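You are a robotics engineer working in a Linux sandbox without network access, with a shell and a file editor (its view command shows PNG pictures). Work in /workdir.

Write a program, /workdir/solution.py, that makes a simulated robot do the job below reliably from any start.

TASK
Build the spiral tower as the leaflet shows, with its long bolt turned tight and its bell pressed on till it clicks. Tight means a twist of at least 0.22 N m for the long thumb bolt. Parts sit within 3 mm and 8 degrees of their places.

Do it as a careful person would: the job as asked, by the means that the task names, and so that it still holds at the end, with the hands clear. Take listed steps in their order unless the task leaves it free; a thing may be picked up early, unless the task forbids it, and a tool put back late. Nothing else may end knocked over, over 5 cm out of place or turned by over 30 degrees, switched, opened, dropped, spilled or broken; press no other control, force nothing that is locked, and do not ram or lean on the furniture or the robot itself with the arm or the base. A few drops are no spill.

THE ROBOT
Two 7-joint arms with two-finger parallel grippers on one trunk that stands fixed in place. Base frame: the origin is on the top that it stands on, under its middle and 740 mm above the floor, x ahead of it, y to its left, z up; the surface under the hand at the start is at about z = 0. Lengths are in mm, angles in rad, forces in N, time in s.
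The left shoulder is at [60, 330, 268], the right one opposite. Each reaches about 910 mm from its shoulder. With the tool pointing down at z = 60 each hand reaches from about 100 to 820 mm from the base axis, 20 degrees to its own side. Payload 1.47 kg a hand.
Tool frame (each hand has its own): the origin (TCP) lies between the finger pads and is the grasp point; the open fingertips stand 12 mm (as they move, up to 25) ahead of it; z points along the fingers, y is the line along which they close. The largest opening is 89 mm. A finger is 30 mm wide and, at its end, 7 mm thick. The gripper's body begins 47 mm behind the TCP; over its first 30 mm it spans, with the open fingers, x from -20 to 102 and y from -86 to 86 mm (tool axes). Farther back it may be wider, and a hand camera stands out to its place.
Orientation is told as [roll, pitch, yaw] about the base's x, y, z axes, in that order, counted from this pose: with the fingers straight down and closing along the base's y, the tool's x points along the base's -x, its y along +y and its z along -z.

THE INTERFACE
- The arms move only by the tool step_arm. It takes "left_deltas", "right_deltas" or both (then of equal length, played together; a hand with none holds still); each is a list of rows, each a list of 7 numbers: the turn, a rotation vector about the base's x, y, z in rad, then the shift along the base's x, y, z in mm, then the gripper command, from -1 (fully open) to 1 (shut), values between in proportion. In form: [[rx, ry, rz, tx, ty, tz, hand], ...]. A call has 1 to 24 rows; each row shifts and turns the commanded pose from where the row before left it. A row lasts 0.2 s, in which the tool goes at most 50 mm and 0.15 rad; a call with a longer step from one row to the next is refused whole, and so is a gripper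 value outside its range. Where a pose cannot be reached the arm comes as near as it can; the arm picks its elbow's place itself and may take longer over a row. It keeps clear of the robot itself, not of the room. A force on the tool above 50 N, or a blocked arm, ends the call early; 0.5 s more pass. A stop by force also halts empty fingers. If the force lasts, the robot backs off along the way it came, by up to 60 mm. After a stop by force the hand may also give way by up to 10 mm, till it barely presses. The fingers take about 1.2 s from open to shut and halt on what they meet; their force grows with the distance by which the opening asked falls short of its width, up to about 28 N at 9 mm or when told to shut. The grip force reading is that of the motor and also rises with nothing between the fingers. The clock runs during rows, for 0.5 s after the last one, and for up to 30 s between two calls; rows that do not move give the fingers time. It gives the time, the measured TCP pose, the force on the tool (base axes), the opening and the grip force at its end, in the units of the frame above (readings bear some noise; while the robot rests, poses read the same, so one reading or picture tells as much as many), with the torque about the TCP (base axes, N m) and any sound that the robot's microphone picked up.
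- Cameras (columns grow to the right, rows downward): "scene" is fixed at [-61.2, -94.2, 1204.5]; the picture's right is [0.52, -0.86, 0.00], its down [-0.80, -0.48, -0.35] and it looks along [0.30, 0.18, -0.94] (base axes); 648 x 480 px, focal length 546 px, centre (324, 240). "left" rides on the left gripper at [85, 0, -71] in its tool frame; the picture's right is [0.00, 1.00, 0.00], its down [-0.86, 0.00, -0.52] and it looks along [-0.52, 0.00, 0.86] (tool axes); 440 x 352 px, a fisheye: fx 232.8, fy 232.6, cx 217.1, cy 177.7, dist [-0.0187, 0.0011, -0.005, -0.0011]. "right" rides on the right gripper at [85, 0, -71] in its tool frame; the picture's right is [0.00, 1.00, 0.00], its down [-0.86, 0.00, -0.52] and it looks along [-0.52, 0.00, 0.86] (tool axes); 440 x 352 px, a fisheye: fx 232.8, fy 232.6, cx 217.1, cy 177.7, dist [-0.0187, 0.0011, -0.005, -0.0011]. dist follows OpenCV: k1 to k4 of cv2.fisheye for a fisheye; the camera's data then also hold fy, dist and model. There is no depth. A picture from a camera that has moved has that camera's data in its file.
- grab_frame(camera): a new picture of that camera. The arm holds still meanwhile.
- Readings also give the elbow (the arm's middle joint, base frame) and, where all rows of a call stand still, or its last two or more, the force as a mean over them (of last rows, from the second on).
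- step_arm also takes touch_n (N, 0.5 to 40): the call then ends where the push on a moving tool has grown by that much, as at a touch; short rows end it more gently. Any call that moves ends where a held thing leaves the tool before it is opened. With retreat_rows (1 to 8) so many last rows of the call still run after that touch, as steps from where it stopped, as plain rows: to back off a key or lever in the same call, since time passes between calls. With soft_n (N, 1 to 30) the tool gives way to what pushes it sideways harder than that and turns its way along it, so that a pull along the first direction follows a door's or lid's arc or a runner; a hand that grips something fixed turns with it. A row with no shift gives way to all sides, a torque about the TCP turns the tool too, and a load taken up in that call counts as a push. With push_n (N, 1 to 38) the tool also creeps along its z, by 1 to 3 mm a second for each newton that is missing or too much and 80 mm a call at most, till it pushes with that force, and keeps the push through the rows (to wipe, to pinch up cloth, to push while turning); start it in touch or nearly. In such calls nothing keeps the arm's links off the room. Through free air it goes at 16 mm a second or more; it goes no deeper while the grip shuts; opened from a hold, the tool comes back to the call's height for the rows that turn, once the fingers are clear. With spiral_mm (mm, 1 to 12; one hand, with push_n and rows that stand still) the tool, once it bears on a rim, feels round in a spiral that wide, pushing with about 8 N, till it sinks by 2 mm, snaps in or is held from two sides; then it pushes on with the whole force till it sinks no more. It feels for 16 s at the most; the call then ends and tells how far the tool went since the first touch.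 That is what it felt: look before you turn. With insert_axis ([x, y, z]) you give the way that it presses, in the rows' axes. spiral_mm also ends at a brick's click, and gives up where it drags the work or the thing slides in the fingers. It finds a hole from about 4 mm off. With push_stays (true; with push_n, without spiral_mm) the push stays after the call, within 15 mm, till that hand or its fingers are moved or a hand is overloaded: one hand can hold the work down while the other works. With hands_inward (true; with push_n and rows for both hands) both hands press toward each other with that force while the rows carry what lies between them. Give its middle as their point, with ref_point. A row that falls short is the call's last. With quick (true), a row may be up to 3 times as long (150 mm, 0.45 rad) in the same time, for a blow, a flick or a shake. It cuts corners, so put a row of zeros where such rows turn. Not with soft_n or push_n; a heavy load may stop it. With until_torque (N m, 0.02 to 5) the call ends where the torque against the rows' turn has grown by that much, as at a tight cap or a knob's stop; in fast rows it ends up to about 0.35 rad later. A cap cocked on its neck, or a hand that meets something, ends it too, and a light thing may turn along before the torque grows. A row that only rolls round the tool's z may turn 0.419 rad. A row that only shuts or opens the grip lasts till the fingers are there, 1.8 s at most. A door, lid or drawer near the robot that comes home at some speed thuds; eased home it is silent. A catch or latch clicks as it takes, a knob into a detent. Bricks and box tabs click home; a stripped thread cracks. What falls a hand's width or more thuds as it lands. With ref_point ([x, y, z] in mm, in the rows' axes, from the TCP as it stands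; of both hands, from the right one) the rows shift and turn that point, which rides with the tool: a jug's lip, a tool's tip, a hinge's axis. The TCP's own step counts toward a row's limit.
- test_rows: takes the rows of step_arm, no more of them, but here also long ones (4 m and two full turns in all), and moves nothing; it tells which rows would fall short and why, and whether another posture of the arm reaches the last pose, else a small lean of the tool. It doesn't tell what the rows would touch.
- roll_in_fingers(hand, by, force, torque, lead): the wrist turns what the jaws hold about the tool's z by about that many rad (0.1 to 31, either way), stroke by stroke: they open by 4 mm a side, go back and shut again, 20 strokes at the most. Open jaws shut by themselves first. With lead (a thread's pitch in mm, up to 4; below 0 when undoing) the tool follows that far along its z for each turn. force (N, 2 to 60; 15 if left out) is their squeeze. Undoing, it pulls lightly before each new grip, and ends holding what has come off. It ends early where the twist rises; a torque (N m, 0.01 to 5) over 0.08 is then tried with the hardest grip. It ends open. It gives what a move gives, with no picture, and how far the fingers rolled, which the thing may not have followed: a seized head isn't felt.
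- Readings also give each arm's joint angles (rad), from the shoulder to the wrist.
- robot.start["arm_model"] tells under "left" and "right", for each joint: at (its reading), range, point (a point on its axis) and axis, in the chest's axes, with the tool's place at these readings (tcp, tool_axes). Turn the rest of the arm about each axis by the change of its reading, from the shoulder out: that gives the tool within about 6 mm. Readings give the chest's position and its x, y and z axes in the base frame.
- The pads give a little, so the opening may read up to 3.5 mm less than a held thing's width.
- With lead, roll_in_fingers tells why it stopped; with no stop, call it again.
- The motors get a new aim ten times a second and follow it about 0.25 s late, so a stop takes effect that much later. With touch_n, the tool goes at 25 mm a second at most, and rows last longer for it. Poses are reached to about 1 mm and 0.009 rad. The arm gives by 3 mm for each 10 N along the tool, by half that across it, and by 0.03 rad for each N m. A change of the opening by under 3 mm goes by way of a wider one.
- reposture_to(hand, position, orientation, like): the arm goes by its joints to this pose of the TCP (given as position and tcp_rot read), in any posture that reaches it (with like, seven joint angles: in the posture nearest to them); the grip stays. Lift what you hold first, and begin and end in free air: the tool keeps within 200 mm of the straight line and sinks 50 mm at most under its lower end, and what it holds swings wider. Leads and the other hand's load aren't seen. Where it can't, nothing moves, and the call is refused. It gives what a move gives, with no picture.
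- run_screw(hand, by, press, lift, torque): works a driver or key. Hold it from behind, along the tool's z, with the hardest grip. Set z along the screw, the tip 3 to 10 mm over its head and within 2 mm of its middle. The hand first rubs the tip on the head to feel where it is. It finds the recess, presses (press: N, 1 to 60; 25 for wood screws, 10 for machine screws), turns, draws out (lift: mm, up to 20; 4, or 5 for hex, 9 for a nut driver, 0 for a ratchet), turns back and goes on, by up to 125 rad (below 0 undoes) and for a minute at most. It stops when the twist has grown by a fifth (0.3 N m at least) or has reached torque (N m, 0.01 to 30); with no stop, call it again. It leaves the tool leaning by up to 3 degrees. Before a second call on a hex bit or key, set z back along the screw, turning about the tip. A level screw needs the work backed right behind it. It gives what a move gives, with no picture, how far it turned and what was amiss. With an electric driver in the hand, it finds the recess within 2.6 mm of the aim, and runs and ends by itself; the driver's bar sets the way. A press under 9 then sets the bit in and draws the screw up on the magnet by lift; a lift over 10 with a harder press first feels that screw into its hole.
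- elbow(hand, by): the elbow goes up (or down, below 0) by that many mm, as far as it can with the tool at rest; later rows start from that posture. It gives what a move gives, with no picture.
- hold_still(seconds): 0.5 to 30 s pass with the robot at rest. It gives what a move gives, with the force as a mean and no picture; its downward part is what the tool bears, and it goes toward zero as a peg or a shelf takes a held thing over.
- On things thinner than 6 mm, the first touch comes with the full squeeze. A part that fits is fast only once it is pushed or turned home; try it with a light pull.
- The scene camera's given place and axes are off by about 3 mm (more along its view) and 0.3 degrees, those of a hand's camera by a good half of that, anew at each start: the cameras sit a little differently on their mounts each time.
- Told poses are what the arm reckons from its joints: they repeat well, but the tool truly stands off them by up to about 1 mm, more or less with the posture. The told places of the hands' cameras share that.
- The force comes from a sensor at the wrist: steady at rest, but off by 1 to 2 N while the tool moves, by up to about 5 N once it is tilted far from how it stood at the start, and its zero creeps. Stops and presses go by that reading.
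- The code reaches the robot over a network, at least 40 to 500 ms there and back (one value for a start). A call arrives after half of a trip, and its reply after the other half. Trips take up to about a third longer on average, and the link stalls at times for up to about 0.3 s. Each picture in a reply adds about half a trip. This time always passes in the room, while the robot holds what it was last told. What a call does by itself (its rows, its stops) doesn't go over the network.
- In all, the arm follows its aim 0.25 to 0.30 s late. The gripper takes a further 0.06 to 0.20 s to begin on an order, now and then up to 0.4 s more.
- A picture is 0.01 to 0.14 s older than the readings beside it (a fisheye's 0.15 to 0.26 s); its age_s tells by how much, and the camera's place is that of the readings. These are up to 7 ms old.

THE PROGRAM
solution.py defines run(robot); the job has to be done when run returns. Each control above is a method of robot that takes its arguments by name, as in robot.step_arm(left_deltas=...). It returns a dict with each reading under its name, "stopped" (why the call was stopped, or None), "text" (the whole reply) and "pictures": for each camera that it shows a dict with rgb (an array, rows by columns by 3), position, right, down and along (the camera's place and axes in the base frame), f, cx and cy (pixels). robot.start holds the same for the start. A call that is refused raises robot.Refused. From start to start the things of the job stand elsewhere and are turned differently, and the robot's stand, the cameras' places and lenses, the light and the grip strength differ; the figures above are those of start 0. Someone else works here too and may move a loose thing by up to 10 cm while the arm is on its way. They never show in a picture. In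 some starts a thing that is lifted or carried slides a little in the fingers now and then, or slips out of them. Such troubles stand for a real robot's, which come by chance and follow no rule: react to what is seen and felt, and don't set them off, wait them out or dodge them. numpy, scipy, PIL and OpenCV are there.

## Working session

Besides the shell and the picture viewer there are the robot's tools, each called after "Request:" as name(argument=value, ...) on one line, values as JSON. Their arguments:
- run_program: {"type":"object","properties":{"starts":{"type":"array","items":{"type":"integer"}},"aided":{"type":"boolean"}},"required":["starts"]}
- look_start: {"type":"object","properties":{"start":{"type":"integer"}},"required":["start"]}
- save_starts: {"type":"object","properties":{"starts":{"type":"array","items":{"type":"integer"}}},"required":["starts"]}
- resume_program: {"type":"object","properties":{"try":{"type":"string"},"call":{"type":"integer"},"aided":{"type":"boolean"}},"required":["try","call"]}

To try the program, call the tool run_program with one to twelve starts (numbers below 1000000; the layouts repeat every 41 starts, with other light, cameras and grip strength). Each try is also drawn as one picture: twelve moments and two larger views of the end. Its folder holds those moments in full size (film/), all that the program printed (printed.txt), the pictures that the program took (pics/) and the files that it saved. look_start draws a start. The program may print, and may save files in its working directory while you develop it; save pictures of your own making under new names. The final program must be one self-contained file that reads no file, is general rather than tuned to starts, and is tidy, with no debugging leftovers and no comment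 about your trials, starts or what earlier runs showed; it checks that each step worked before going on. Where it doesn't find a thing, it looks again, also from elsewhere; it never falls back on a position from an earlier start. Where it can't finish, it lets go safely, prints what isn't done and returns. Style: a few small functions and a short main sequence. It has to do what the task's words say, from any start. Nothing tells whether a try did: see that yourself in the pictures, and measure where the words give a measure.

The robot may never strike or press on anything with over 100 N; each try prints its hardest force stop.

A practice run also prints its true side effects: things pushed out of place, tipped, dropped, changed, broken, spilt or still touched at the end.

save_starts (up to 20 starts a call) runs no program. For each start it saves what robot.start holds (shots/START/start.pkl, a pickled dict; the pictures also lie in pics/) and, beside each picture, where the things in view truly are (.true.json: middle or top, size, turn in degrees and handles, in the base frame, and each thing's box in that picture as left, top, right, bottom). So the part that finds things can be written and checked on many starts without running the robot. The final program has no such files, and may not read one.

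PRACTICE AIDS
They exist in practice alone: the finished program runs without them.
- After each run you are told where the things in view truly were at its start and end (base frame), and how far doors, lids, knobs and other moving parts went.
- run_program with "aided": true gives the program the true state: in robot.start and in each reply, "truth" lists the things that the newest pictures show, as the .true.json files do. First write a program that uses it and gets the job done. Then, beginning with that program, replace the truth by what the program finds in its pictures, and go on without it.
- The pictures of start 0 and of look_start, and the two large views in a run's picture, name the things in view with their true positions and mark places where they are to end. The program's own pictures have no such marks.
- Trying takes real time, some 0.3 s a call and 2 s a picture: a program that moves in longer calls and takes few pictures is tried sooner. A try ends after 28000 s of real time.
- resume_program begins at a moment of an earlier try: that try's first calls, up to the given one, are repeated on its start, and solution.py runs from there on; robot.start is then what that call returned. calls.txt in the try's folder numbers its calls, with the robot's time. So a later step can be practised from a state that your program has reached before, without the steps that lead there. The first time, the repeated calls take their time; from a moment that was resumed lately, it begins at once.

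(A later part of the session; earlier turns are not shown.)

```bash
cd /workdir && cat src/c_vision.py src/d_find.py
```

```text
# ---------------------------------------------------------------- pictures

class View:
    """A picture from a hand's fisheye camera; hidden holds triangles that block its sight."""

    def __init__(self, picture, arm, hidden=()):
        self.lens, self.arm, self.hidden = picture, arm, list(hidden)
        self.told = np.eye(4)
        axes = np.column_stack([picture[k] for k in ("right", "down", "along")])
        self.told[:3, :3] = Rotation.from_matrix(axes).as_matrix()
        self.told[:3, 3] = picture["position"]
        self.frame = self.told @ arm.mount
        self.rgb = cv2.GaussianBlur(picture["rgb"].astype(np.float32), (0, 0), 0.6)
        self.tone = 40 * np.log(self.rgb + 40)
        gy, gx = np.gradient(self.tone, axis=(0, 1))
        xx, xy, yy = (cv2.GaussianBlur((a * b).sum(2), (0, 0), 0.7) for a, b in ((gx, gx), (gx, gy), (gy, gy)))
        self.grain = np.dstack([xx - yy, 2 * xy]) / (xx + yy + 4)[..., None]

    @property
    def eye(self):
        return self.frame[:3, 3]

    def project(self, points):
        p = (points - self.eye) @ self.frame[:3, :3]
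        r = np.maximum(norm(p[..., :2]), 1e-9)
        angle = np.minimum(np.arctan2(r, p[..., 2]), 1.3)
        bent = angle * np.polyval([*self.lens["dist"][::-1], 1], angle ** 2)
        scale = (bent / r)[..., None] * (self.lens["f"], self.lens["fy"])
        return p[..., :2] * scale + (self.lens["cx"], self.lens["cy"])

    def shows(self, pixels):
        off = pixels - (self.lens["cx"], self.lens["cy"])
        return (norm(off) < 222) & np.all((pixels > 3) & (pixels < np.array(self.rgb.shape[1::-1]) - 4), -1)

    def covered(self, points, tris):
        """Which of the points lie behind one of the triangles."""
        tris = tris - self.eye
        tris = tris[np.linalg.det(tris) < -1e-3]
        rays = (points - self.eye) * (1 - 0.6 / norm(points - self.eye))[:, None]
        a, b, c = np.linalg.inv(tris).transpose(2, 0, 1).astype(np.float32) @ rays.T.astype(np.float32)
        return ((a > 0) & (b > 0) & (c > 0) & (a + b + c > 1)).any(0)

    def edges(self, shape, T):
        """Indices of the shape's edge points that can be seen when it stands at T."""
        rays = shape.points - apply(inv(T), self.eye)
        left, right = np.sum(rays * shape.left, 1) < 0, np.sum(rays * shape.right, 1) < 0
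        index = np.flatnonzero((left ^ right) | (left & shape.sharp))
        index = index[self.shows(self.project(apply(T, shape.points[index])))]
        for tris in [*self.hidden, apply(T, shape.tris)]:
            index = index[~self.covered(apply(T, shape.points[index]), tris)]
        return index

    def across(self, shape, T, index):
        """Pixels of edge points, and the picture's unit vectors across those edges."""
        pixels = self.project(apply(T, shape.points[index]))
        along = self.project(apply(T, shape.points[index] + 0.5 * shape.tangents[index])) - pixels
        return pixels, along[:, ::-1] * (1, -1) / np.maximum(norm(along), 1e-6)[:, None]

    def agreement(self, pixels, normals):
        """Mean over edge points of how clearly the picture shows a line of their direction (up to 1)."""
        grain = cv2.remap(self.grain, pixels.astype(np.float32), None, cv2.INTER_LINEAR)
        nx, ny = normals.T
        return np.sum(grain[..., 0] * (nx * nx - ny * ny) + grain[..., 1] * 2 * nx * ny, -1) / (len(nx) + 10)

    def gaps(self, pixels, normals, reach):
        """How far across each edge the picture's own line lies, and the weight that it deserves."""
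        steps = np.arange(-reach - 1, reach + 1.01, 0.5)
        spots = pixels[:, None] + steps[:, None] * normals[:, None]
        along = (normals[:, ::-1] * (1, -1))[:, None]
        tone = sum(cv2.remap(self.tone, (spots + k * along).astype(np.float32), None, cv2.INTER_CUBIC)
                   for k in (-1, 0, 1)) / 3
        slope = norm(tone[:, 2:] - tone[:, :-2])
        before, peak, after = slope[:, :-2], slope[:, 1:-1], slope[:, 2:]
        clear = peak ** 2 / (peak ** 2 + 4.0) * ((peak >= before) & (peak > after))
        gap = steps[2:-2] + 0.25 * (before - after) / np.minimum(before - 2 * peak + after, -1e-6)
        best = np.arange(len(pixels)), np.argmax(clear * np.exp(-2 * (steps[2:-2] / reach) ** 2), 1)
        gap = np.clip(gap[best], -reach, reach)
        return gap, clear[best] / (1 + (gap / (0.35 * reach)) ** 2) ** 2

    def equations(self, shape, T, reach):
        """For each visible edge point: its place, pixels moved per mm of shift, gap and weight."""
        index = self.edges(shape, T)
        if not len(index):
            return np.zeros((0, 3)), np.zeros((0, 3)), np.zeros(0), np.zeros(0)
        points = apply(T, shape.points[index])
        pixels, normals = self.across(shape, T, index)
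        slope = np.stack([np.sum((self.project(points + 0.1 * e) - pixels) * normals, 1) / 0.1
                          for e in np.eye(3)], 1)
        return (points, slope, *self.gaps(pixels, normals, reach))


def match(view, shape, T):
    """How well the picture shows the shape at T, from about 0 to 1."""
    index = view.edges(shape, T)
    if not len(index):
        return 0.0
    pixels, normals = view.across(shape, T, index)
    return view.agreement(pixels[None], normals)[0]


def shuffle(view, shape, T, span, turn, frame=None):
    """The best pose on a grid of shifts in a frame's xy plane and of turns about its z; by default a level frame."""
    frame = pose(*T[:3, 3]) if frame is None else frame
    shifts = np.array(list(itertools.product(np.linspace(-span, span, 15), repeat=2))) @ frame[:3, :2].T
    size = norm(apply(inv(frame) @ T, shape.corners)[:, :2]).max()
    steps, best = int(np.ceil(turn * max(size, 25) / 2.5)), (-1, T)
    for angle in np.linspace(-turn, turn, 2 * steps + 1):
        turned = frame @ pose(yaw=angle) @ inv(frame) @ T
        index = view.edges(shape, turned)
        if len(index):
            pixels = view.project(apply(turned, shape.points[index]) + shifts[:, None])
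            scores = view.agreement(pixels, view.across(shape, turned, index)[1])
            best = max(best, (scores.max(), pose(*shifts[scores.argmax()]) @ turned), key=lambda option: option[0])
    return best[1]


def refine(views, shape, T, doubt, reaches=(4, 3, 3, 2, 2, 2)):
    """The pose at which the shape's edges lie on the pictures' lines; doubt tells how far off T may be."""
    expected, stiffness = T, np.diag(1 / np.square(doubt))
    for reach in reaches:
        H, b = stiffness.copy(), stiffness @ twist_between(T, expected)
        for view in views:
            points, slope, gap, weight = view.equations(shape, T, reach)
            J = np.c_[slope, np.cross(points - T[:3, 3], slope)]
            H += J.T @ (J * weight[:, None])
            b += J.T @ (weight * gap)
        T = nudged(T, np.linalg.solve(H, b))
    return T


def evidence(views, shape, T):
    """The length of edge that the pictures bear out, less that which they do not."""
    return sum((match(view, shape, T) - 0.25) * len(view.edges(shape, T)) for view in views)


def best_fit(views, shape, poses, possible):
    """The possible pose that the views bear out best, sought by shaking and refining the better of these."""
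    shake, best = np.random.default_rng(0), []
    spread = np.repeat([4, min(0.15, 8 / norm(shape.corners).max())], 3)
    for keep in (4, 2, 1, 1):
        fits = [refine(views, shape, T, 2 * spread, (8, 6, 5, 4, 3, 2, 2)) for T in poses]
        best += [(evidence(views, shape, T) if possible(T) else -np.inf, T) for T in fits]
        best = sorted(best, key=lambda fit: -fit[0])[:keep]
        poses = [nudged(T, shake.normal(size=6) * spread) for _, T in best for _ in range(12 // keep)]
    return best[0][1]


def calibrate(views, shape, T):
    """How a camera really sits on its hand, and where the shape lies, from views all round it."""
    doubt = np.array([30, 30, 0.5, 1e-3, 1e-3, 0.3, 3, 3, 3, 0.007, 0.007, 0.007])
    total = np.zeros(12)
    for reach in (10, 8, 8, 6, 6, 4, 3, 3, 2, 2):
        H, b = np.diag(1 / doubt ** 2), -total / doubt ** 2
        for view in views:
            view.frame = view.told @ nudged(np.eye(4), total[6:])
            points, slope, gap, weight = view.equations(shape, T, reach)
            axes = view.frame[:3, :3]
            J = np.c_[slope, np.cross(points - T[:3, 3], slope),
                      -slope @ axes, -np.cross(points - view.eye, slope) @ axes]
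            H += J.T @ (J * weight[:, None])
            b += J.T @ (weight * gap)
        step = np.linalg.solve(H, b)
        T, total = nudged(T, step[:6]), total + step
    return nudged(np.eye(4), total[6:]), T


# ---------------------------------------------------------------- finding things from above

CELL, MAP_LEVEL = 2.0, 8.0
MAP_CORNER, MAP_SIZE = np.array([-200.0, -1100.0]), np.array([1200, 2100])
PLACES = np.dstack([*np.indices((MAP_SIZE / CELL).astype(int)), np.ones((MAP_SIZE / CELL).astype(int))])
PLACES = PLACES * (CELL, CELL, MAP_LEVEL) + (*MAP_CORNER, 0)


def fill(canvas, polygons, values):
    for polygon, value in zip(np.round(np.asarray(polygons)[..., ::-1] * 8).astype(np.int32), values):
        cv2.fillConvexPoly(canvas, polygon, value, cv2.LINE_8, 3)
    return canvas


def square(size):
    return np.ones((int(size) // 2 * 2 + 1,) * 2, np.uint8)


def median(light, size):
    return cv2.medianBlur((light * 45).astype(np.uint8), size) / 45


def ramp_up(value, low, high):
    return np.clip((value - low) / (high - low), 0, 1)


def overlap(sure, outline):
    """Shared area of a colour and an outline over their joint area, counted near the outline."""
    shared = np.sum(sure * outline)
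    return shared / (outline.sum() + np.sum(sure * cv2.dilate(outline, square(9))) - shared)


class Plan:
    """A view laid flat on the table, with how surely each cell shows each colour."""

    def __init__(self, view):
        self.view = view
        coarse, size = PLACES[1::3, 1::3], PLACES.shape[1::-1]
        pixels, steep = view.project(coarse), (view.eye[2] - MAP_LEVEL) / norm(coarse - view.eye)
        seen = view.shows(pixels) & (steep > 0.45)
        for tris in view.hidden:
            seen[seen] = ~view.covered(coarse[seen], tris)
        pixels, self.steep, seen = (cv2.resize(layer.astype(np.float32), size) for layer in (pixels, steep, seen))
        self.seen = cv2.erode(seen, square(3)) > 0.99
        r, g, b = np.log(cv2.remap(view.rgb, pixels, None, cv2.INTER_LINEAR) + 8).transpose(2, 0, 1)
        self.warmth, self.light = r - b, (r + g + b) / 3
        self.colours = {name: np.float16(sure * self.seen) for name, sure in self.sort(r - b, g - (r + b) / 2).items()}

    def sort(self, warm, green):
        grey = ramp_up(warm, -0.4, -0.2) * ramp_up(warm, 0.45, 0.3) * ramp_up(green, 0.3, 0.15)
        table = self.seen & (grey > 0.9)
        table = table if table.sum() > 500 else self.seen
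        tint = warm - np.quantile(warm[table], 0.3)
        table = table & (tint < 0.06)
        ground = median(np.where(table, self.light, np.median(self.light[table])), 71)
        around, near = median(self.light, 27), median(self.light, 9)
        gold = ramp_up(green - 0.13 * warm, 0.02, 0.06) * ramp_up(warm, 0.1, 0.3) * ramp_up(green - warm, 0.1, -0.1)
        orange = np.maximum(ramp_up(warm, 0.75, 0.95), ramp_up(warm, 0.25, 0.5) * ramp_up(green, 0.03, -0.02))
        return {"green": ramp_up(green, 0.4, 0.7) * ramp_up(green - warm, 0, 0.2),
                "blue": ramp_up(warm, -0.3, -0.45) * ramp_up(green, 0.3, 0.15),
                "brass": cv2.dilate(gold, square(3)) * 0.7 + 0.3 * gold,
                "orange": orange * (1 - gold),
                "wood": ramp_up(warm, 0.25, 0.4) * ramp_up(warm, 1.1, 0.95) * ramp_up(green, 0.25, 0.18),
                "white": grey * ramp_up(self.light - ground + 2 * np.clip(tint, -0.05, 0.12), 0.1, 0.35),
                "black": ramp_up(around - self.light, 0.4, 0.75) * ramp_up(abs(warm), 0.65, 0.4) * (green < 0.3),
                "steel": ramp_up(abs(self.light - near), 0.05, 0.25) * ramp_up(warm, -0.55, -0.35) * (warm < 0.3)}

    def cast(self, points):
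        """The cells at which these points appear."""
        eye = self.view.eye
        flat = eye[:2] + (points[..., :2] - eye[:2]) * (eye[2] - MAP_LEVEL) / (eye[2] - points[..., 2:])
        return (flat - MAP_CORNER) / CELL

    def outline(self, tris, corner, size):
        """The share of each cell of a window that the triangles cover."""
        tris = tris[np.linalg.det(tris - self.view.eye) < 0]
        fine = fill(np.zeros(np.multiply(size, 3), np.uint8), (self.cast(tris) - corner) * 3 + 1, itertools.repeat(1))
        return cv2.resize(fine.astype(np.float32), tuple(size[::-1]), interpolation=cv2.INTER_AREA)

    def without(self, parts, only=None):
        """A copy in which these parts, or only their pieces of one colour, have no colour."""
        taken = np.zeros(self.seen.shape, np.uint8)
        for part in parts:
            for colour, tris in part.kind.coats:
                if only in (None, colour):
                    fill(taken, self.cast(apply(part.T, tris)), itertools.repeat(1))
        free, rest = cv2.dilate(taken, square(5)) == 0, copy.copy(self)
        rest.colours = {name: sure * free for name, sure in self.colours.items()}
        return rest

    def blobs(self, colour, least):
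        """Middle and half size of each patch of a colour that has at least so many cells."""
        mask = cv2.morphologyEx((self.colours[colour] > 0.5).astype(np.uint8), cv2.MORPH_CLOSE, square(3))
        stats = cv2.connectedComponentsWithStats(mask)[2][1:]
        return [(np.array([top + h // 2, left + w // 2]), max(w, h) // 2)
                for left, top, w, h, area in stats if area > max(least, 17)]

    def best_pose(self, kind, rest, middle, half):
        """The pose near a patch at which a part explains most of its colour, and how well (0 to 1)."""
        eye, anchor = self.view.eye, apply(rest, kind.coats[0][1].reshape(-1, 3))
        anchor = (anchor.min(0) + anchor.max(0)) / 2
        spot = eye[:2] + (middle * CELL + MAP_CORNER - eye[:2]) * (eye[2] - anchor[2]) / (eye[2] - MAP_LEVEL)
        centred = pose(-anchor[0], -anchor[1]) @ rest
        size = norm(apply(centred, kind.shape.corners)[:, :2]).max()
        span = 2 * PI / (kind.turns or 1) if kind.turns or abs(rest[2, 2]) < 0.99 else 0
        best, slack = (-np.inf, 0.0, rest), half // 2 + 4
        for yaw in np.linspace(0, span, int(span * size / 6) + 1, endpoint=False):
            T = pose(*spot, 0, yaw) @ centred
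            cells = self.cast(apply(T, kind.shape.corners))
            corner = np.floor(cells.min(0)).astype(int) - 4
            extent = np.ceil(cells.max(0)).astype(int) + 5 - corner
            if np.any(corner < slack) or np.any(corner + extent + slack > self.seen.shape):
                continue
            window = tuple(slice(c - slack, c + e + slack) for c, e in zip(corner, extent))
            layers = [(self.colours[colour][window], self.outline(apply(T, tris), corner, extent))
                      for colour, tris in kind.coats]
            gain = sum(cv2.matchTemplate((sure - 0.4 * self.seen[window]).astype(np.float32), outline, cv2.TM_CCORR)
                       for sure, outline in layers)
            if gain.max() > best[0]:
                i, j = np.unravel_index(gain.argmax(), gain.shape)
                share = np.prod([overlap(sure[i:i + extent[0], j:j + extent[1]], outline) for sure, outline in layers])
                best = gain.max(), share ** (1 / len(layers)), pose((i - slack) * CELL, (j - slack) * CELL) @ T
        return best[1:]

    def sightings(self, kind, heights, fallen):
        """(overlap, part) for each place at which a part of this kind could lie; a fallen one in any way, on anything."""
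        least = 0.1 * np.prod(np.sort(np.ptp(kind.coats[0][1].reshape(-1, 3), axis=0))[1:]) / CELL ** 2
        found, plan = [], self
        for _ in range(2):
            for middle, half in plan.blobs(kind.colour, least):
                point = PLACES[tuple(middle)]
                levels, top = [heights.floor(point) * (kind not in (BASE, TRAY))], heights.met(self.view.eye, point)
                levels += [top] * bool(fallen and 40 < top < 200)
                for rest, level in itertools.product(resting_poses(kind)[:None if fallen else 1], levels):
                    share, T = plan.best_pose(kind, raised(rest, level), middle, half)
                    if share > 0.3:
                        found.append((share, Part(kind, T)))
            plan = self.without([part for _, part in found])
        return found


def border(plans, axis, start, end):
    """The clearest long straight line on the bare table between two places on a base axis, or None."""
    steps = []
    for plan in plans:
        busy = ~plan.seen | (sum(plan.colours[c] for c in ("blue", "green", "orange")) > 0.3)
        bare = (cv2.dilate(busy.astype(np.uint8), square(11)) == 0) & (PLACES[..., 0] > 150)
        bare &= (PLACES[..., 0] < 650) if axis else (abs(PLACES[..., 1]) < 800)
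        shade = np.stack([plan.light, 3 * plan.warmth])
        step = np.roll(shade, 2, axis + 1) - np.roll(shade, -2, axis + 1)
        middle = np.ma.median(np.ma.array(step, mask=np.stack([~bare] * 2)), 2 - axis)
        steps.append(abs(middle.filled(0)).sum(0) * (bare.sum(1 - axis) > 60))
    places = np.arange(len(steps[0])) * CELL + MAP_CORNER[axis]
    score = np.max(steps, 0) * ((places - start) * (places - end) < 0)
    lines = places[score > max(0.15, 0.5 * score.max())]
    return min(lines, key=lambda line: abs(line - start), default=None)


def find_leaflet(plans):
    """Where the lower edge of the leaflet stands: the broad pale patch at the far side of the table."""
    paper = sum(p.colours["white"] * p.steep for p in plans) / (sum(p.seen * p.steep for p in plans) + 1e-6)
    half = int(LEAFLET_WIDTH / 2 / CELL)
    pattern = np.full((30, 2 * half + 40), -1, np.float32)
    pattern[15:, 20:-20] = 1
    score = cv2.filter2D(paper.astype(np.float32), -1, pattern)
    score *= (abs(PLACES[..., 0] - 520) < 110) & (abs(PLACES[..., 1]) < 400)
    return pose(*PLACES[np.unravel_index(score.argmax(), score.shape)][:2])


@functools.lru_cache(None)
def resting_poses(kind):
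    """The ways in which a part can lie on a level surface, the usual one first."""
    volumes = np.linalg.det(kind.shape.tris)
    middle = volumes @ kind.shape.tris.sum(1) / 4 / volumes.sum()
    faces = ConvexHull(kind.shape.corners).equations
    heights = -faces[:, :3] @ middle - faces[:, 3]
    downs = [] if kind is BOLT else [-UP]
    for down, height in sorted(zip(faces[:, :3], heights), key=lambda face: face[1]):
        stable = np.all(faces[:, :3] @ (middle + height * down) + faces[:, 3] < 0.01)
        if kind.turns != 1:
            down = np.array([-norm(down[:2]), 0, down[2]])
        if stable and all(down @ other < 0.85 for other in downs):
            downs.append(down)
    return [grounded(kind, pose(pitch=-np.arccos(np.clip(-z, -1, 1))) @ pose(yaw=PI - np.arctan2(y, x - 1e-9)))
            for x, y, z in downs]


def grounded(kind, T, level=0.0):
    """The pose, raised or lowered until the part's lowest point is at this level."""
    return raised(T, level - apply(T, kind.shape.corners)[:, 2].min())


def unspun(kind, T):
    """The pose of a round part that lies on its side, told so that its x points up."""
    return T @ pose(yaw=np.arctan2(T[2, 1], T[2, 0])) if not kind.turns and abs(T[2, 2]) < 0.9 else T


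def lies_as_usual(kind, T):
    return resting_poses(kind)[0][2, :3] @ T[2, :3] > 0.98


class Part:
    """A thing on the bench and what is known of it."""

    def __init__(self, kind, T, lost=False):
        self.kind, self.T, self.lost = kind, T, lost
        self.step = None                 # the step of the leaflet that it fills
        self.tried = []                  # the moves by which it has been reached for
        self.held = self.origin = None   # its pose in the hand, and where it was picked up
        self.width = self.clarity = 0.0  # the hand's opening, and how well it matched its picture then

    @property
    def tris(self):
        return apply(self.T, self.kind.shape.tris)

    @property
    def middle(self):
        return apply(self.T, self.kind.shape.corners.min(0) / 2 + self.kind.shape.corners.max(0) / 2)

    def turned_round(self):
        return pose(*self.middle, PI) @ pose(*-self.middle) @ self.T

    def overlaps(self, other):
        a, b = (cv2.convexHull(p.tris.reshape(-1, 3)[:, :2].astype(np.float32)) for p in (self, other))
        return cv2.intersectConvexConvex(a, b)[0] > 0.6 * min(cv2.contourArea(a), cv2.contourArea(b))


def polish(view, kind, T, span=5):
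    """A rough pose, shifted and turned on the level until it fits the picture's lines."""
    turn = 0.02 if kind in (BASE, BOLT, TRAY) else 0.12 * bool(kind.turns or T[2, 2] < 0.9)
    return refine([view], kind.shape, shuffle(view, kind.shape, T, span, turn), [3, 3, 0.05, 1e-3, 1e-3, 0.1])


def spot(plans, kinds, known, heights, fallen=False):
    """Parts of the wanted kinds (one entry each) that the plans show apart from the known ones, the surest first."""
    found, wanted = [], list(kinds)
    for colour in dict.fromkeys(kind.colour for kind in wanted):
        options = []
        for plan in (plan.without(known + found, colour if fallen else None) for plan in plans):
            for kind in dict.fromkeys(kind for kind in wanted if kind.colour == colour):
                for share, part in plan.sightings(kind, heights, fallen):
                    if heights.walls.enclose(part.middle):
                        part.T = polish(plan.view, kind, part.T)
                        options.append((share * match(plan.view, kind.shape, part.T), part))
        note(colour, [(p.kind.name[:7], *map(int, p.middle), int(q*100)) for q, p in sorted(options, key=lambda o: -o[0])[:6] if q > .08])  # DEV
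        for quality, part in sorted(options, key=lambda option: -option[0]):
            taken = any(other.kind.colour == colour and part.overlaps(other) for other in found)
            if quality > (0.06 if fallen else 0.13) and part.kind in wanted and not taken:
                wanted.remove(part.kind)
                found.append(part)
    return found
```

```bash
cd /workdir && cat src/e_arm.py src/f_plan.py
```

```text
# ---------------------------------------------------------------- the hand and the room round it

DOWN = np.diag([-1.0, 1.0, -1.0, 1.0])
CAMERA = np.array([85.0, 0.0, -71.0])
FULLY_OPEN, PLAY = 89.0, 9.0
BODY = [(-38, 38, -62, 62, -250, -76), (-22, 38, -62, 62, -76, -45), (40, 104, -25, 25, -110, -48),
        (-78, -40, -25, 25, -180, -120)]


class Trouble(Exception):
    """A step did not go as it should."""


class NoWay(Trouble):
    """The hand cannot get to a pose."""


def fingertip(opening):
    """How far the fingers reach ahead of the TCP; they swing forward as they close."""
    return np.sqrt(55 ** 2 - (35.5 - (FULLY_OPEN - opening) / 2) ** 2) - 30


def finger_boxes(opening, tip):
    """Pads, ribs and knuckles as (x0, x1, y0, y1, z0, z1) in the tool frame."""
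    y = opening / 2
    one = [(-15, 15, y, y + 7, tip - 40, tip), (-7, 7, y + 7, y + 14, tip - 45, tip - 9),
           (-19, 19, y, y + 42, -80, tip - 42)]
    return [b for x0, x1, y0, y1, z0, z1 in one for b in ((x0, x1, y0, y1, z0, z1), (x0, x1, -y1, -y0, z0, z1))]


def hand_tris(T, opening):
    return apply(T, np.concatenate([box(*b) for b in finger_boxes(opening, fingertip(opening)) + BODY[:2]]))


@functools.lru_cache(None)
def hand_points(width, play):
    """Points that fill the fingers and the rest of a hand that is about to close on this width."""
    def filled(boxes, spacing):
        return np.array([p for b in boxes for p in itertools.product(
            *[np.linspace(lo, hi, int((hi - lo) / spacing) + 2) for lo, hi in np.reshape(b, (3, 2))])])
    boxes = finger_boxes(width + play, fingertip(width))
    return filled(boxes[:4], 4.5), filled(boxes[4:] + BODY, 18)


class Heights:
    """The height of whatever stands on each square millimetre of the table."""

    def __init__(self, solids, walls):
        tris = np.concatenate(solids)
        tris = tris[np.cross(tris[:, 1] - tris[:, 0], tris[:, 2] - tris[:, 0])[:, 2] > 1e-3]
        tris = tris[np.argsort(tris[..., 2].max(1))]
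        exact = fill(np.zeros(MAP_SIZE, np.float32), tris[..., :2] - MAP_CORNER, tris[..., 2].max(1).tolist())
        front, right = (np.array([walls.front, walls.right]) - MAP_CORNER).astype(int)
        exact[front:] = exact[:, :right] = 2000
        self.walls, self.near, self.wide = walls, cv2.dilate(exact, square(3)), cv2.dilate(exact, square(21))

    def at(self, points, wide=False):
        cells = np.clip(np.round(points[..., :2] - MAP_CORNER), 0, MAP_SIZE - 1).astype(int)
        return (self.wide if wide else self.near)[cells[..., 0], cells[..., 1]]

    def floor(self, point):
        """The level on which a loose part lies here: that of the table, of a tray or of the base."""
        around = point[:2] + 12 * np.array(list(itertools.product((-1, 0, 1), repeat=2)))
        height = np.median(self.at(around))
        return 0.0 if height < 2 else TRAY_FLOOR if height < BOARD_TOP - 1 else BOARD_TOP

    def met(self, eye, point):
        """The height at which the line of sight to a point first comes close to something."""
        ray = np.linspace(eye, point, 100)
        return np.max(ray[:, 2] * (ray[:, 2] <= self.at(ray, wide=True)))

    def above(self, points, wide=False):
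        """The least height of these points over what is below them."""
        return np.min(points[..., 2] - self.at(points, wide))

    def passes(self, points):
        """Whether these points are high enough to travel, also over a loose part that was moved unseen."""
        return self.above(points, wide=True) > 14 and points[:, 2].min() > 45

    def under_hand(self, T, width):
        """The room left under a hand that stands at T, a little more open than the width."""
        fingers, body = hand_points(round(width), PLAY)
        return min(self.above(apply(T, fingers)), self.above(apply(T, body), wide=True) - 4)


class Walls(NamedTuple):
    right: float
    left: float
    front: float

    def enclose(self, point):
        return self.right < point[1] < self.left and 0 < point[0] < self.front


# ---------------------------------------------------------------- the arms

JOINT_RANGES = np.array([(-2.6, 2.6), (-1.2, 1.8), (-1, 1), (0.65, 3.06), (-1.3, 1.3), (0.2, 2.7), (-2.85, 2.85)])


class Arm:
    def __init__(self, robot, side):
        self.robot, self.side, self.mount = robot, side, np.eye(4)
        self.model = {key: np.array(value, float) for key, value in robot.start["arm_model"][side].items()}
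        self.chest = pose(*robot.start["chest position"])
        self.shoulder = apply(self.chest, self.model["point"][0])
        self.outward = np.sign(self.shoulder[1])
        self.home = pose(*self.shoulder[:2], 550) @ pose(260, yaw=PI) @ DOWN
        self.command, self.load, self.clicked = -1.0, None, False
        self.neighbour, self.solved, self.barred = None, {}, []
        self.read(robot.start)

    def read(self, reply):
        roll, pitch, yaw = reply[self.side + "_tcp_rot"]
        self.T = pose(*reply[self.side + "_position"], yaw, pitch, roll) @ DOWN
        self.q = np.array(reply[self.side + "_joint angles"])
        self.width, self.force = reply[self.side + "_gripper_width"], np.array(reply[self.side + "_contact_force"])
        self.clicked |= bool(re.search("heard.*(snap|click)", reply["text"]))
        return reply.get("stopped")

    def chain(self, q):
        """The tool's pose, and a point on and the axis of each joint, at these joint angles."""
        m, R, t, points, axes = self.model, np.eye(3), self.chest[:3, 3], [], []
        for turn, point, axis in zip(Rotation.from_rotvec(m["axis"] * (q - m["at"])[:, None]).as_matrix(),
                                     m["point"], m["axis"]):
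            points.append(R @ point + t)
            axes.append(R @ axis)
            R, t = R @ turn, points[-1] - R @ turn @ point
        T = np.eye(4)
        T[:3, :3], T[:3, 3] = R @ m["tool_axes"].T, R @ m["tcp"] + t
        return T, np.array(points), np.array(axes)

    def bend(self, T):
        """Joint angles, elbow straight up, that put the TCP and the tool's z as in T; the roll is left open."""
        wrist = T[:3, 3] - 247 * T[:3, 2] - self.shoulder
        q = np.array([np.arctan2(wrist[1], wrist[0]) * self.model["axis"][0, 2], 0, 0, 2, 0, 1.2, 0])
        for _ in range(25):
            now, points, axes = self.chain(q)
            miss = np.r_[(T[:3, 3] - now[:3, 3]) / 300, T[:3, 2] - now[:3, 2]]
            if norm(miss) < 2e-3:
                return q
            J = np.c_[np.cross(axes, now[:3, 3] - points) / 300, np.cross(axes, now[:3, 2])].T * (1, 1, 0, 1, 1, 1, 0)
            step = np.linalg.solve(J.T @ J + 1e-3 * np.eye(7), J.T @ miss)
            q = q + step * min(1, 0.5 / abs(step).max())
        return None

    def posture(self, T):
        """Joint angles for a tool pose, whatever the joints' ranges; None if it is too far."""
        key = tuple(np.round(np.r_[T[:3, 3], 200 * T[:3, 2]]))
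        if key not in self.solved:
            q = self.bend(T) if norm(T[:3, 3] - 247 * T[:3, 2] - self.shoulder) < 730 else None
            self.solved[key] = None if q is None else (q, *self.chain(q))
        if self.solved[key] is None:
            return None
        q, now, _, axes = self.solved[key]
        return np.r_[q[:6], np.arctan2(np.cross(now[:3, 0], T[:3, 0]) @ axes[6], now[:3, 0] @ T[:3, 0])]

    def solve(self, T):
        """Joint angles for a tool pose that is well within reach, else None."""
        q = self.posture(T)
        return q if q is not None and np.all((JOINT_RANGES[:, 0] < q) & (q < JOINT_RANGES[:, 1])) else None

    def balls(self, q):
        """Centres and radii of balls that enclose the arm, from the shoulder to the camera."""
        T, at, _ = self.chain(q)
        centres = [at[0], (at[0] + at[2]) / 2, at[3], (at[3] + at[4]) / 2, at[4], at[6], *apply(T, [(0, 0, -70), CAMERA])]
        return np.array(centres), np.array([75, 75, 88, 75, 62, 55, 70, 35])

    def gap(self, q):
        """The room between this arm and the other one at its home."""
        (centres, radii), (others, their_radii) = self.balls(q), self.neighbour
        return np.min(norm(centres[:, None] - others) - radii[:, None] - their_radii)

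    def clear(self, q, heights):
        """Whether elbow, forearm and wrist are clear of the room, and the whole arm of the other one."""
        centres, radii = self.balls(q)
        rim = np.array([(np.cos(a), np.sin(a), -0.6) for a in np.arange(12) * PI / 6])
        return heights.above(centres[2:6, None] + radii[2:6, None, None] * rim, wide=True) > 0 and self.gap(q) > 0

    def reaches(self, T, heights, rise=0):
        """Whether the arm can hold the tool at T and at a rise above it."""
        poses = [raised(T, z) for z in {0, rise}]
        return (all(self.solve(P) is not None and self.clear(self.solve(P), heights) for P in poses)
                and not any(near(P, bar, 25, 0.22) for P in poses for bar in self.barred))

    def outline(self):
        """Points of the hand and of what it holds, in the tool frame."""
        points = hand_points(round(self.width), 0)
        return np.concatenate([points[0][::3], points[1]] + (
            [apply(self.load.held, self.load.kind.shape.points[::3])] if self.load else []))

    def rows(self, rows, **options):
        """Runs rows of (shift, turn); tells why they were stopped, if they were."""
        rows = [[*map(float, row[3:]), *map(float, row[:3]), self.command] for row in rows]
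        for first in range(0, len(rows), 24):
            stopped = self.read(self.robot.step_arm(**{self.side + "_deltas": rows[first:first + 24]}, **options))
            if stopped:
                return stopped
        return None

    def line(self, T, step=20.0, **options):
        """Moves the tool straight to T."""
        twist = twist_between(self.T, T)
        count = int(max(norm(twist[:3]) / step, norm(twist[3:]) / 0.08)) + 1
        return self.rows([twist / count] * count, **options)

    def move(self, T, step=25.0, **options):
        """Moves the tool straight to T through what should be free air."""
        stopped = self.line(T, step, **options)
        if not stopped and norm(self.T[:3, 3] - T[:3, 3]) > 4:
            stopped = self.line(T, step, **options)
        if stopped:
            raise Trouble(stopped)
        if norm(self.T[:3, 3] - T[:3, 3]) > 6:
            self.barred.append(T)
            raise NoWay("the hand fell short")

    def settle(self, T, point=(0, 0, 0)):
        """Moves to T and corrects until a point that rides with the tool is closely there."""
        for _ in range(4):
            self.move(T, 12)
            if norm((apply(T, point) - apply(self.T, point)) * (1, 1, 0.3)) < 0.35:
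                break

    def grip(self, opening):
        command = float(np.clip(1 - 2 * opening / FULLY_OPEN, -1, 1))
        if command != self.command:
            self.command = command
            self.wait()

    def wait(self, rows=1):
        self.rows([np.zeros(6)] * rows)

    def level(self, start, goal, heights):
        """The lowest level at which the joints can swing from above one pose to above another, or None."""
        outline = self.outline()
        for level in np.arange(min(start[2, 3], goal[2, 3]), max(start[2, 3], goal[2, 3], 330) + 60, 15):
            first, last = (self.solve(at_least(T, level)) for T in (start, goal))
            if start is self.T:
                here, there = self.posture(start), self.posture(at_least(start, level))
                first = self.q if here is None or there is None else self.q + wrap(there - here)
            if first is not None and last is not None and all(
                    heights.passes(apply(self.chain(q)[0], outline)) and (self.clear(q, heights) or norm(q - first) < 0.4)
                    for q in np.linspace(first, last, int(abs(last - first).max() / 0.05) + 2)):
                return level
        return None

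    def swing(self, goal, level):
        """Up, across by the joints and down, so that the elbow stays as planned; tells whether the robot agreed."""
        above = at_least(goal, level)
        if level > self.T[2, 3] + 2:
            self.move(at_least(self.T, level))
        try:
            stopped = self.read(self.robot.reposture_to(
                hand=self.side, position=above[:3, 3].tolist(), like=self.solve(above).tolist(),
                orientation=Rotation.from_matrix((above @ DOWN)[:3, :3]).as_euler("xyz").tolist()))
        except self.robot.Refused:
            return False
        if stopped:
            raise Trouble(stopped)
        if level > goal[2, 3] + 2:
            self.move(goal)
        return True

    def routes(self, goal, heights):
        """Clear ways to a pose as (stop, level) pairs: the direct one, then those by a place nearer to the shoulder."""
        detours = [[pose(*self.shoulder[:2], z, bearing) @ pose(reach, yaw=PI) @ DOWN]
                   for z, reach, bearing in itertools.product((200, 320), (380, 290), (0, 0.5, -0.5, 1, -1))]
        for stops in [[]] + detours:
            levels = []
            for start, stop in zip([self.T] + stops, stops + [goal]):
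                levels.append(None if None in levels else self.level(start, stop, heights))
            if None not in levels:
                yield zip(stops + [goal], levels)

    def go(self, goal, heights):
        """Travels to a pose; one that cannot be reached is barred from later plans."""
        routes = itertools.islice(self.routes(goal, heights), 2)
        if not any(all(self.swing(stop, level) for stop, level in route) for route in routes):
            self.barred.append(goal)
            note("NoWay", self.side, self.T[:3, 3], goal[:3, 3], goal[:3, 2], self.q, self.solve(goal), bool(self.load))  # DEV
            raise NoWay("there is no clear way")

    def look(self, others=()):
        """A picture taken at rest; the hand and the other given triangles are known to block it."""
        self.wait()
        picture = self.robot.grab_frame(camera=self.side)["pictures"][self.side]
        return View(picture, self, [hand_tris(self.T, self.width), ROBOT, *others])


# ---------------------------------------------------------------- choosing grips

LOOK_HEIGHT, HOVER = 70.0, 24.0
LEANS = np.radians([0, 180, *[side * lean for lean in (15, 25, 35, *range(45, 180, 10)) for side in (1, -1)]])


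class Move(NamedTuple):
    cost: float
    arm: Arm
    hold: np.ndarray         # the tool's pose in the part's frame
    width: float
    skew: float = np.inf     # how far the hand leans from the best way of seating the part
    goal: np.ndarray = None
    seats: bool = False      # whether the goal is the part's seat


def skew(kind, hold):
    """Most parts are best seated with an upright hand; the bolt with a leaning one whose camera sees its tip."""
    return abs(np.arctan2(hold[2, 0], -hold[2, 2]) + 0.7 * (kind is BOLT))


def bite(grip, hold):
    """How far the line that a grip touches reaches into the pads of a hand that holds the part so."""
    x, _, z = apply(inv(hold), grip.point + np.outer(np.linspace(-1, 1, 5), grip.depth * UP)).T
    return np.minimum(fingertip(grip.width) - z, 1.5 * (15 - abs(x))).max()


def holds(part, heights):
    """(cost, hold, width, skew) for each way in which a hand could close on the part as it lies."""
    for grip, flip, lean in itertools.product(part.kind.grips, (0, PI), LEANS):
        turn = pose(*grip.point, grip.angle - PI / 2 + flip, lean) @ DOWN
        slopes = (part.T @ turn)[2, :3]
        tilt = np.arccos(np.clip(-slopes[2], -1, 1))
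        options = []
        for side in (0, 5, -5, 9, -9, 12, -12) if tilt < 1 and abs(slopes[1]) < 0.45 else ():
            T = part.T @ turn @ pose(side, 0, grip.depth - fingertip(grip.width))
            hold = inv(part.T) @ raised(T, max(0, 0.2 - heights.under_hand(T, grip.width)))
            if bite(grip, hold) > 4:
                cost = 2 * tilt + 10 / bite(grip, hold) + abs(side) / 40 + (not grip.fits) * (0.5 + 9 / grip.width)
                options.append((cost, hold, grip.width, skew(part.kind, turn) if grip.fits else np.inf))
        if options:
            yield min(options, key=lambda option: option[0])


def strain(arm, T, width):
    """How awkward a pose is for the arm, and how near to what the robot shuns: the other arm and the columns."""
    q, fingers = arm.solve(T), apply(T, np.concatenate(hand_points(round(width), PLAY)))
    crowding = np.max(np.where(fingers[:, 2:] < 22, 82, 74) - norm(fingers[:, None, :2] - COLUMNS))
    return (max(0, abs(q[6]) - 2.2) + 2 * max(0, 1.1 - q[3], q[3] - 2.9) + abs(q[4]) / 2 + abs(q[0]) / 4
            + max(0, crowding) / 3 + max(0, 55 - arm.gap(q)) / 20)


def pickups(part, arms, heights):
    """The moves that pick the part up, best first; those like one that has been tried come later."""
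    options = []
    for (cost, hold, width, lean), arm in itertools.product(holds(part, heights), arms):
        T = part.T @ hold
        if arm.reaches(T, heights, LOOK_HEIGHT):
            away = twist_between(arm.T, raised(T, LOOK_HEIGHT))
            cost += strain(arm, T, width) + min(norm(away[:3]) / 60 + 2 * norm(away[3:]), 0.7)
            cost += sum(0.3 + 0.6 * near(hold, old.hold, 15, 0.6) + near(hold, old.hold, 6, 0.15)
                        for old in part.tried if old.arm is arm)
            options.append(Move(cost, arm, hold, width, lean))
    return sorted(options, key=lambda move: move.cost)


def cheapest(moves):
    return min(filter(None, moves), key=lambda move: move.cost, default=None)


def first(options):
    return next(filter(None, options), None)


def delivery(move, goal, heights, rise):
    """The move, completed by a goal, or None if its hand cannot let go there."""
    arm, T = move.arm, goal @ move.hold
    if not arm.reaches(T, heights, rise):
        return None
    room = heights.under_hand(T, move.width)
    turn = abs(arm.solve(T)[6] - arm.q[6]) / 8 if arm.load else 0
    cost = move.cost + strain(arm, T, move.width) + turn + max(0, 1 - room / 8) / 2
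    return move._replace(cost=cost, goal=goal) if room > 0 else None


def seating(kind, moves, seat, heights, slack=np.inf):
    """The best of the moves that take the part straight to its seat, in any turn that suits it; or None."""
    count, best = kind.turns or 24, None
    for move in moves:
        if move.skew <= slack and (best is None or move.cost < best.cost):
            best = cheapest([best] + [delivery(move, seat @ pose(yaw=2 * PI * i / count), heights, kind.socket + HOVER)
                                      for i in range(count)])
    return best and best._replace(seats=True)


def free_places(part, rest, heights):
    """The resting pose, moved to bare level patches and turned; those nearest to the arms' best reach first."""
    rest = pose(*-apply(rest, part.kind.shape.corners.mean(0))[:2]) @ rest
    points = apply(rest, part.kind.shape.points[::2])
    spots = itertools.product(range(212, 521, 28), range(-560, 561, 28))
    for x, y in sorted(spots, key=lambda spot: norm(spot - part.middle[:2]) + 2 * abs(spot[0] - 370) + abs(spot[1])):
        for yaw in np.arange(8) * PI / 4 + heading(part.T @ inv(rest)):
            floor = heights.at(apply(pose(x, y, 0, yaw), points), wide=True)
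            if floor.max() < TRAY_FLOOR + 0.1 and np.ptp(floor) < 0.1:
                yield pose(x, y, floor[0], yaw) @ rest


def layings(part, moves, rest, heights):
    """For one free place after the other, the best of the moves that let the part go there in this pose."""
    moves = [move for move in moves if apply(rest @ move.hold, hand_points(round(move.width), PLAY)[1])[:, 2].min() > 4]
    for place in itertools.islice(free_places(part, rest, heights), 640 * bool(moves)):
        move = cheapest(delivery(move, place, heights, HOVER + 30) for move in moves[:40])
        if move:
            yield move


def tipping(part, moves, heights):
    """A move that lets the part go as near to its usual pose as the hand allows, so that it tips over into it."""
    for tilt, move in itertools.product((0, 0.25, -0.25, 0.6, -0.6, 1, -1), moves[:30]):
        rest = resting_poses(part.kind)[0]
        rest = grounded(part.kind, nudged(rest, np.r_[0, 0, 0, tilt * (rest @ move.hold)[:3, 1]]), 30 * tilt ** 2)
        done = first(layings(part, [move], rest, heights))
        if done:
            return done
    return None


def next_move(part, seat, arms, heights, cleared):
    """The move that takes the part to its seat, else one that makes that easier; cleared is the map without it."""
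    kind, usual, moves = part.kind, resting_poses(part.kind)[0], pickups(part, arms, heights)

    def after(move):
        return Part(kind, move.goal), pickups(Part(kind, move.goal), arms, cleared)

    for slack in (0.12, 0.65):
        stagings = itertools.islice(layings(part, moves, usual, cleared), 48)
        best = (seating(kind, moves, seat, cleared, slack)
                or first(move for move in stagings if seating(kind, after(move)[1], seat, cleared, slack)))
        if best:
            return best
    if lies_as_usual(kind, part.T):
        return None
    shifts = list(itertools.islice(layings(part, moves, grounded(kind, part.T), cleared), 12))
    return (first(move for move in shifts if first(layings(*after(move), usual, cleared)))
            or tipping(part, moves, cleared) or first(shifts))
```

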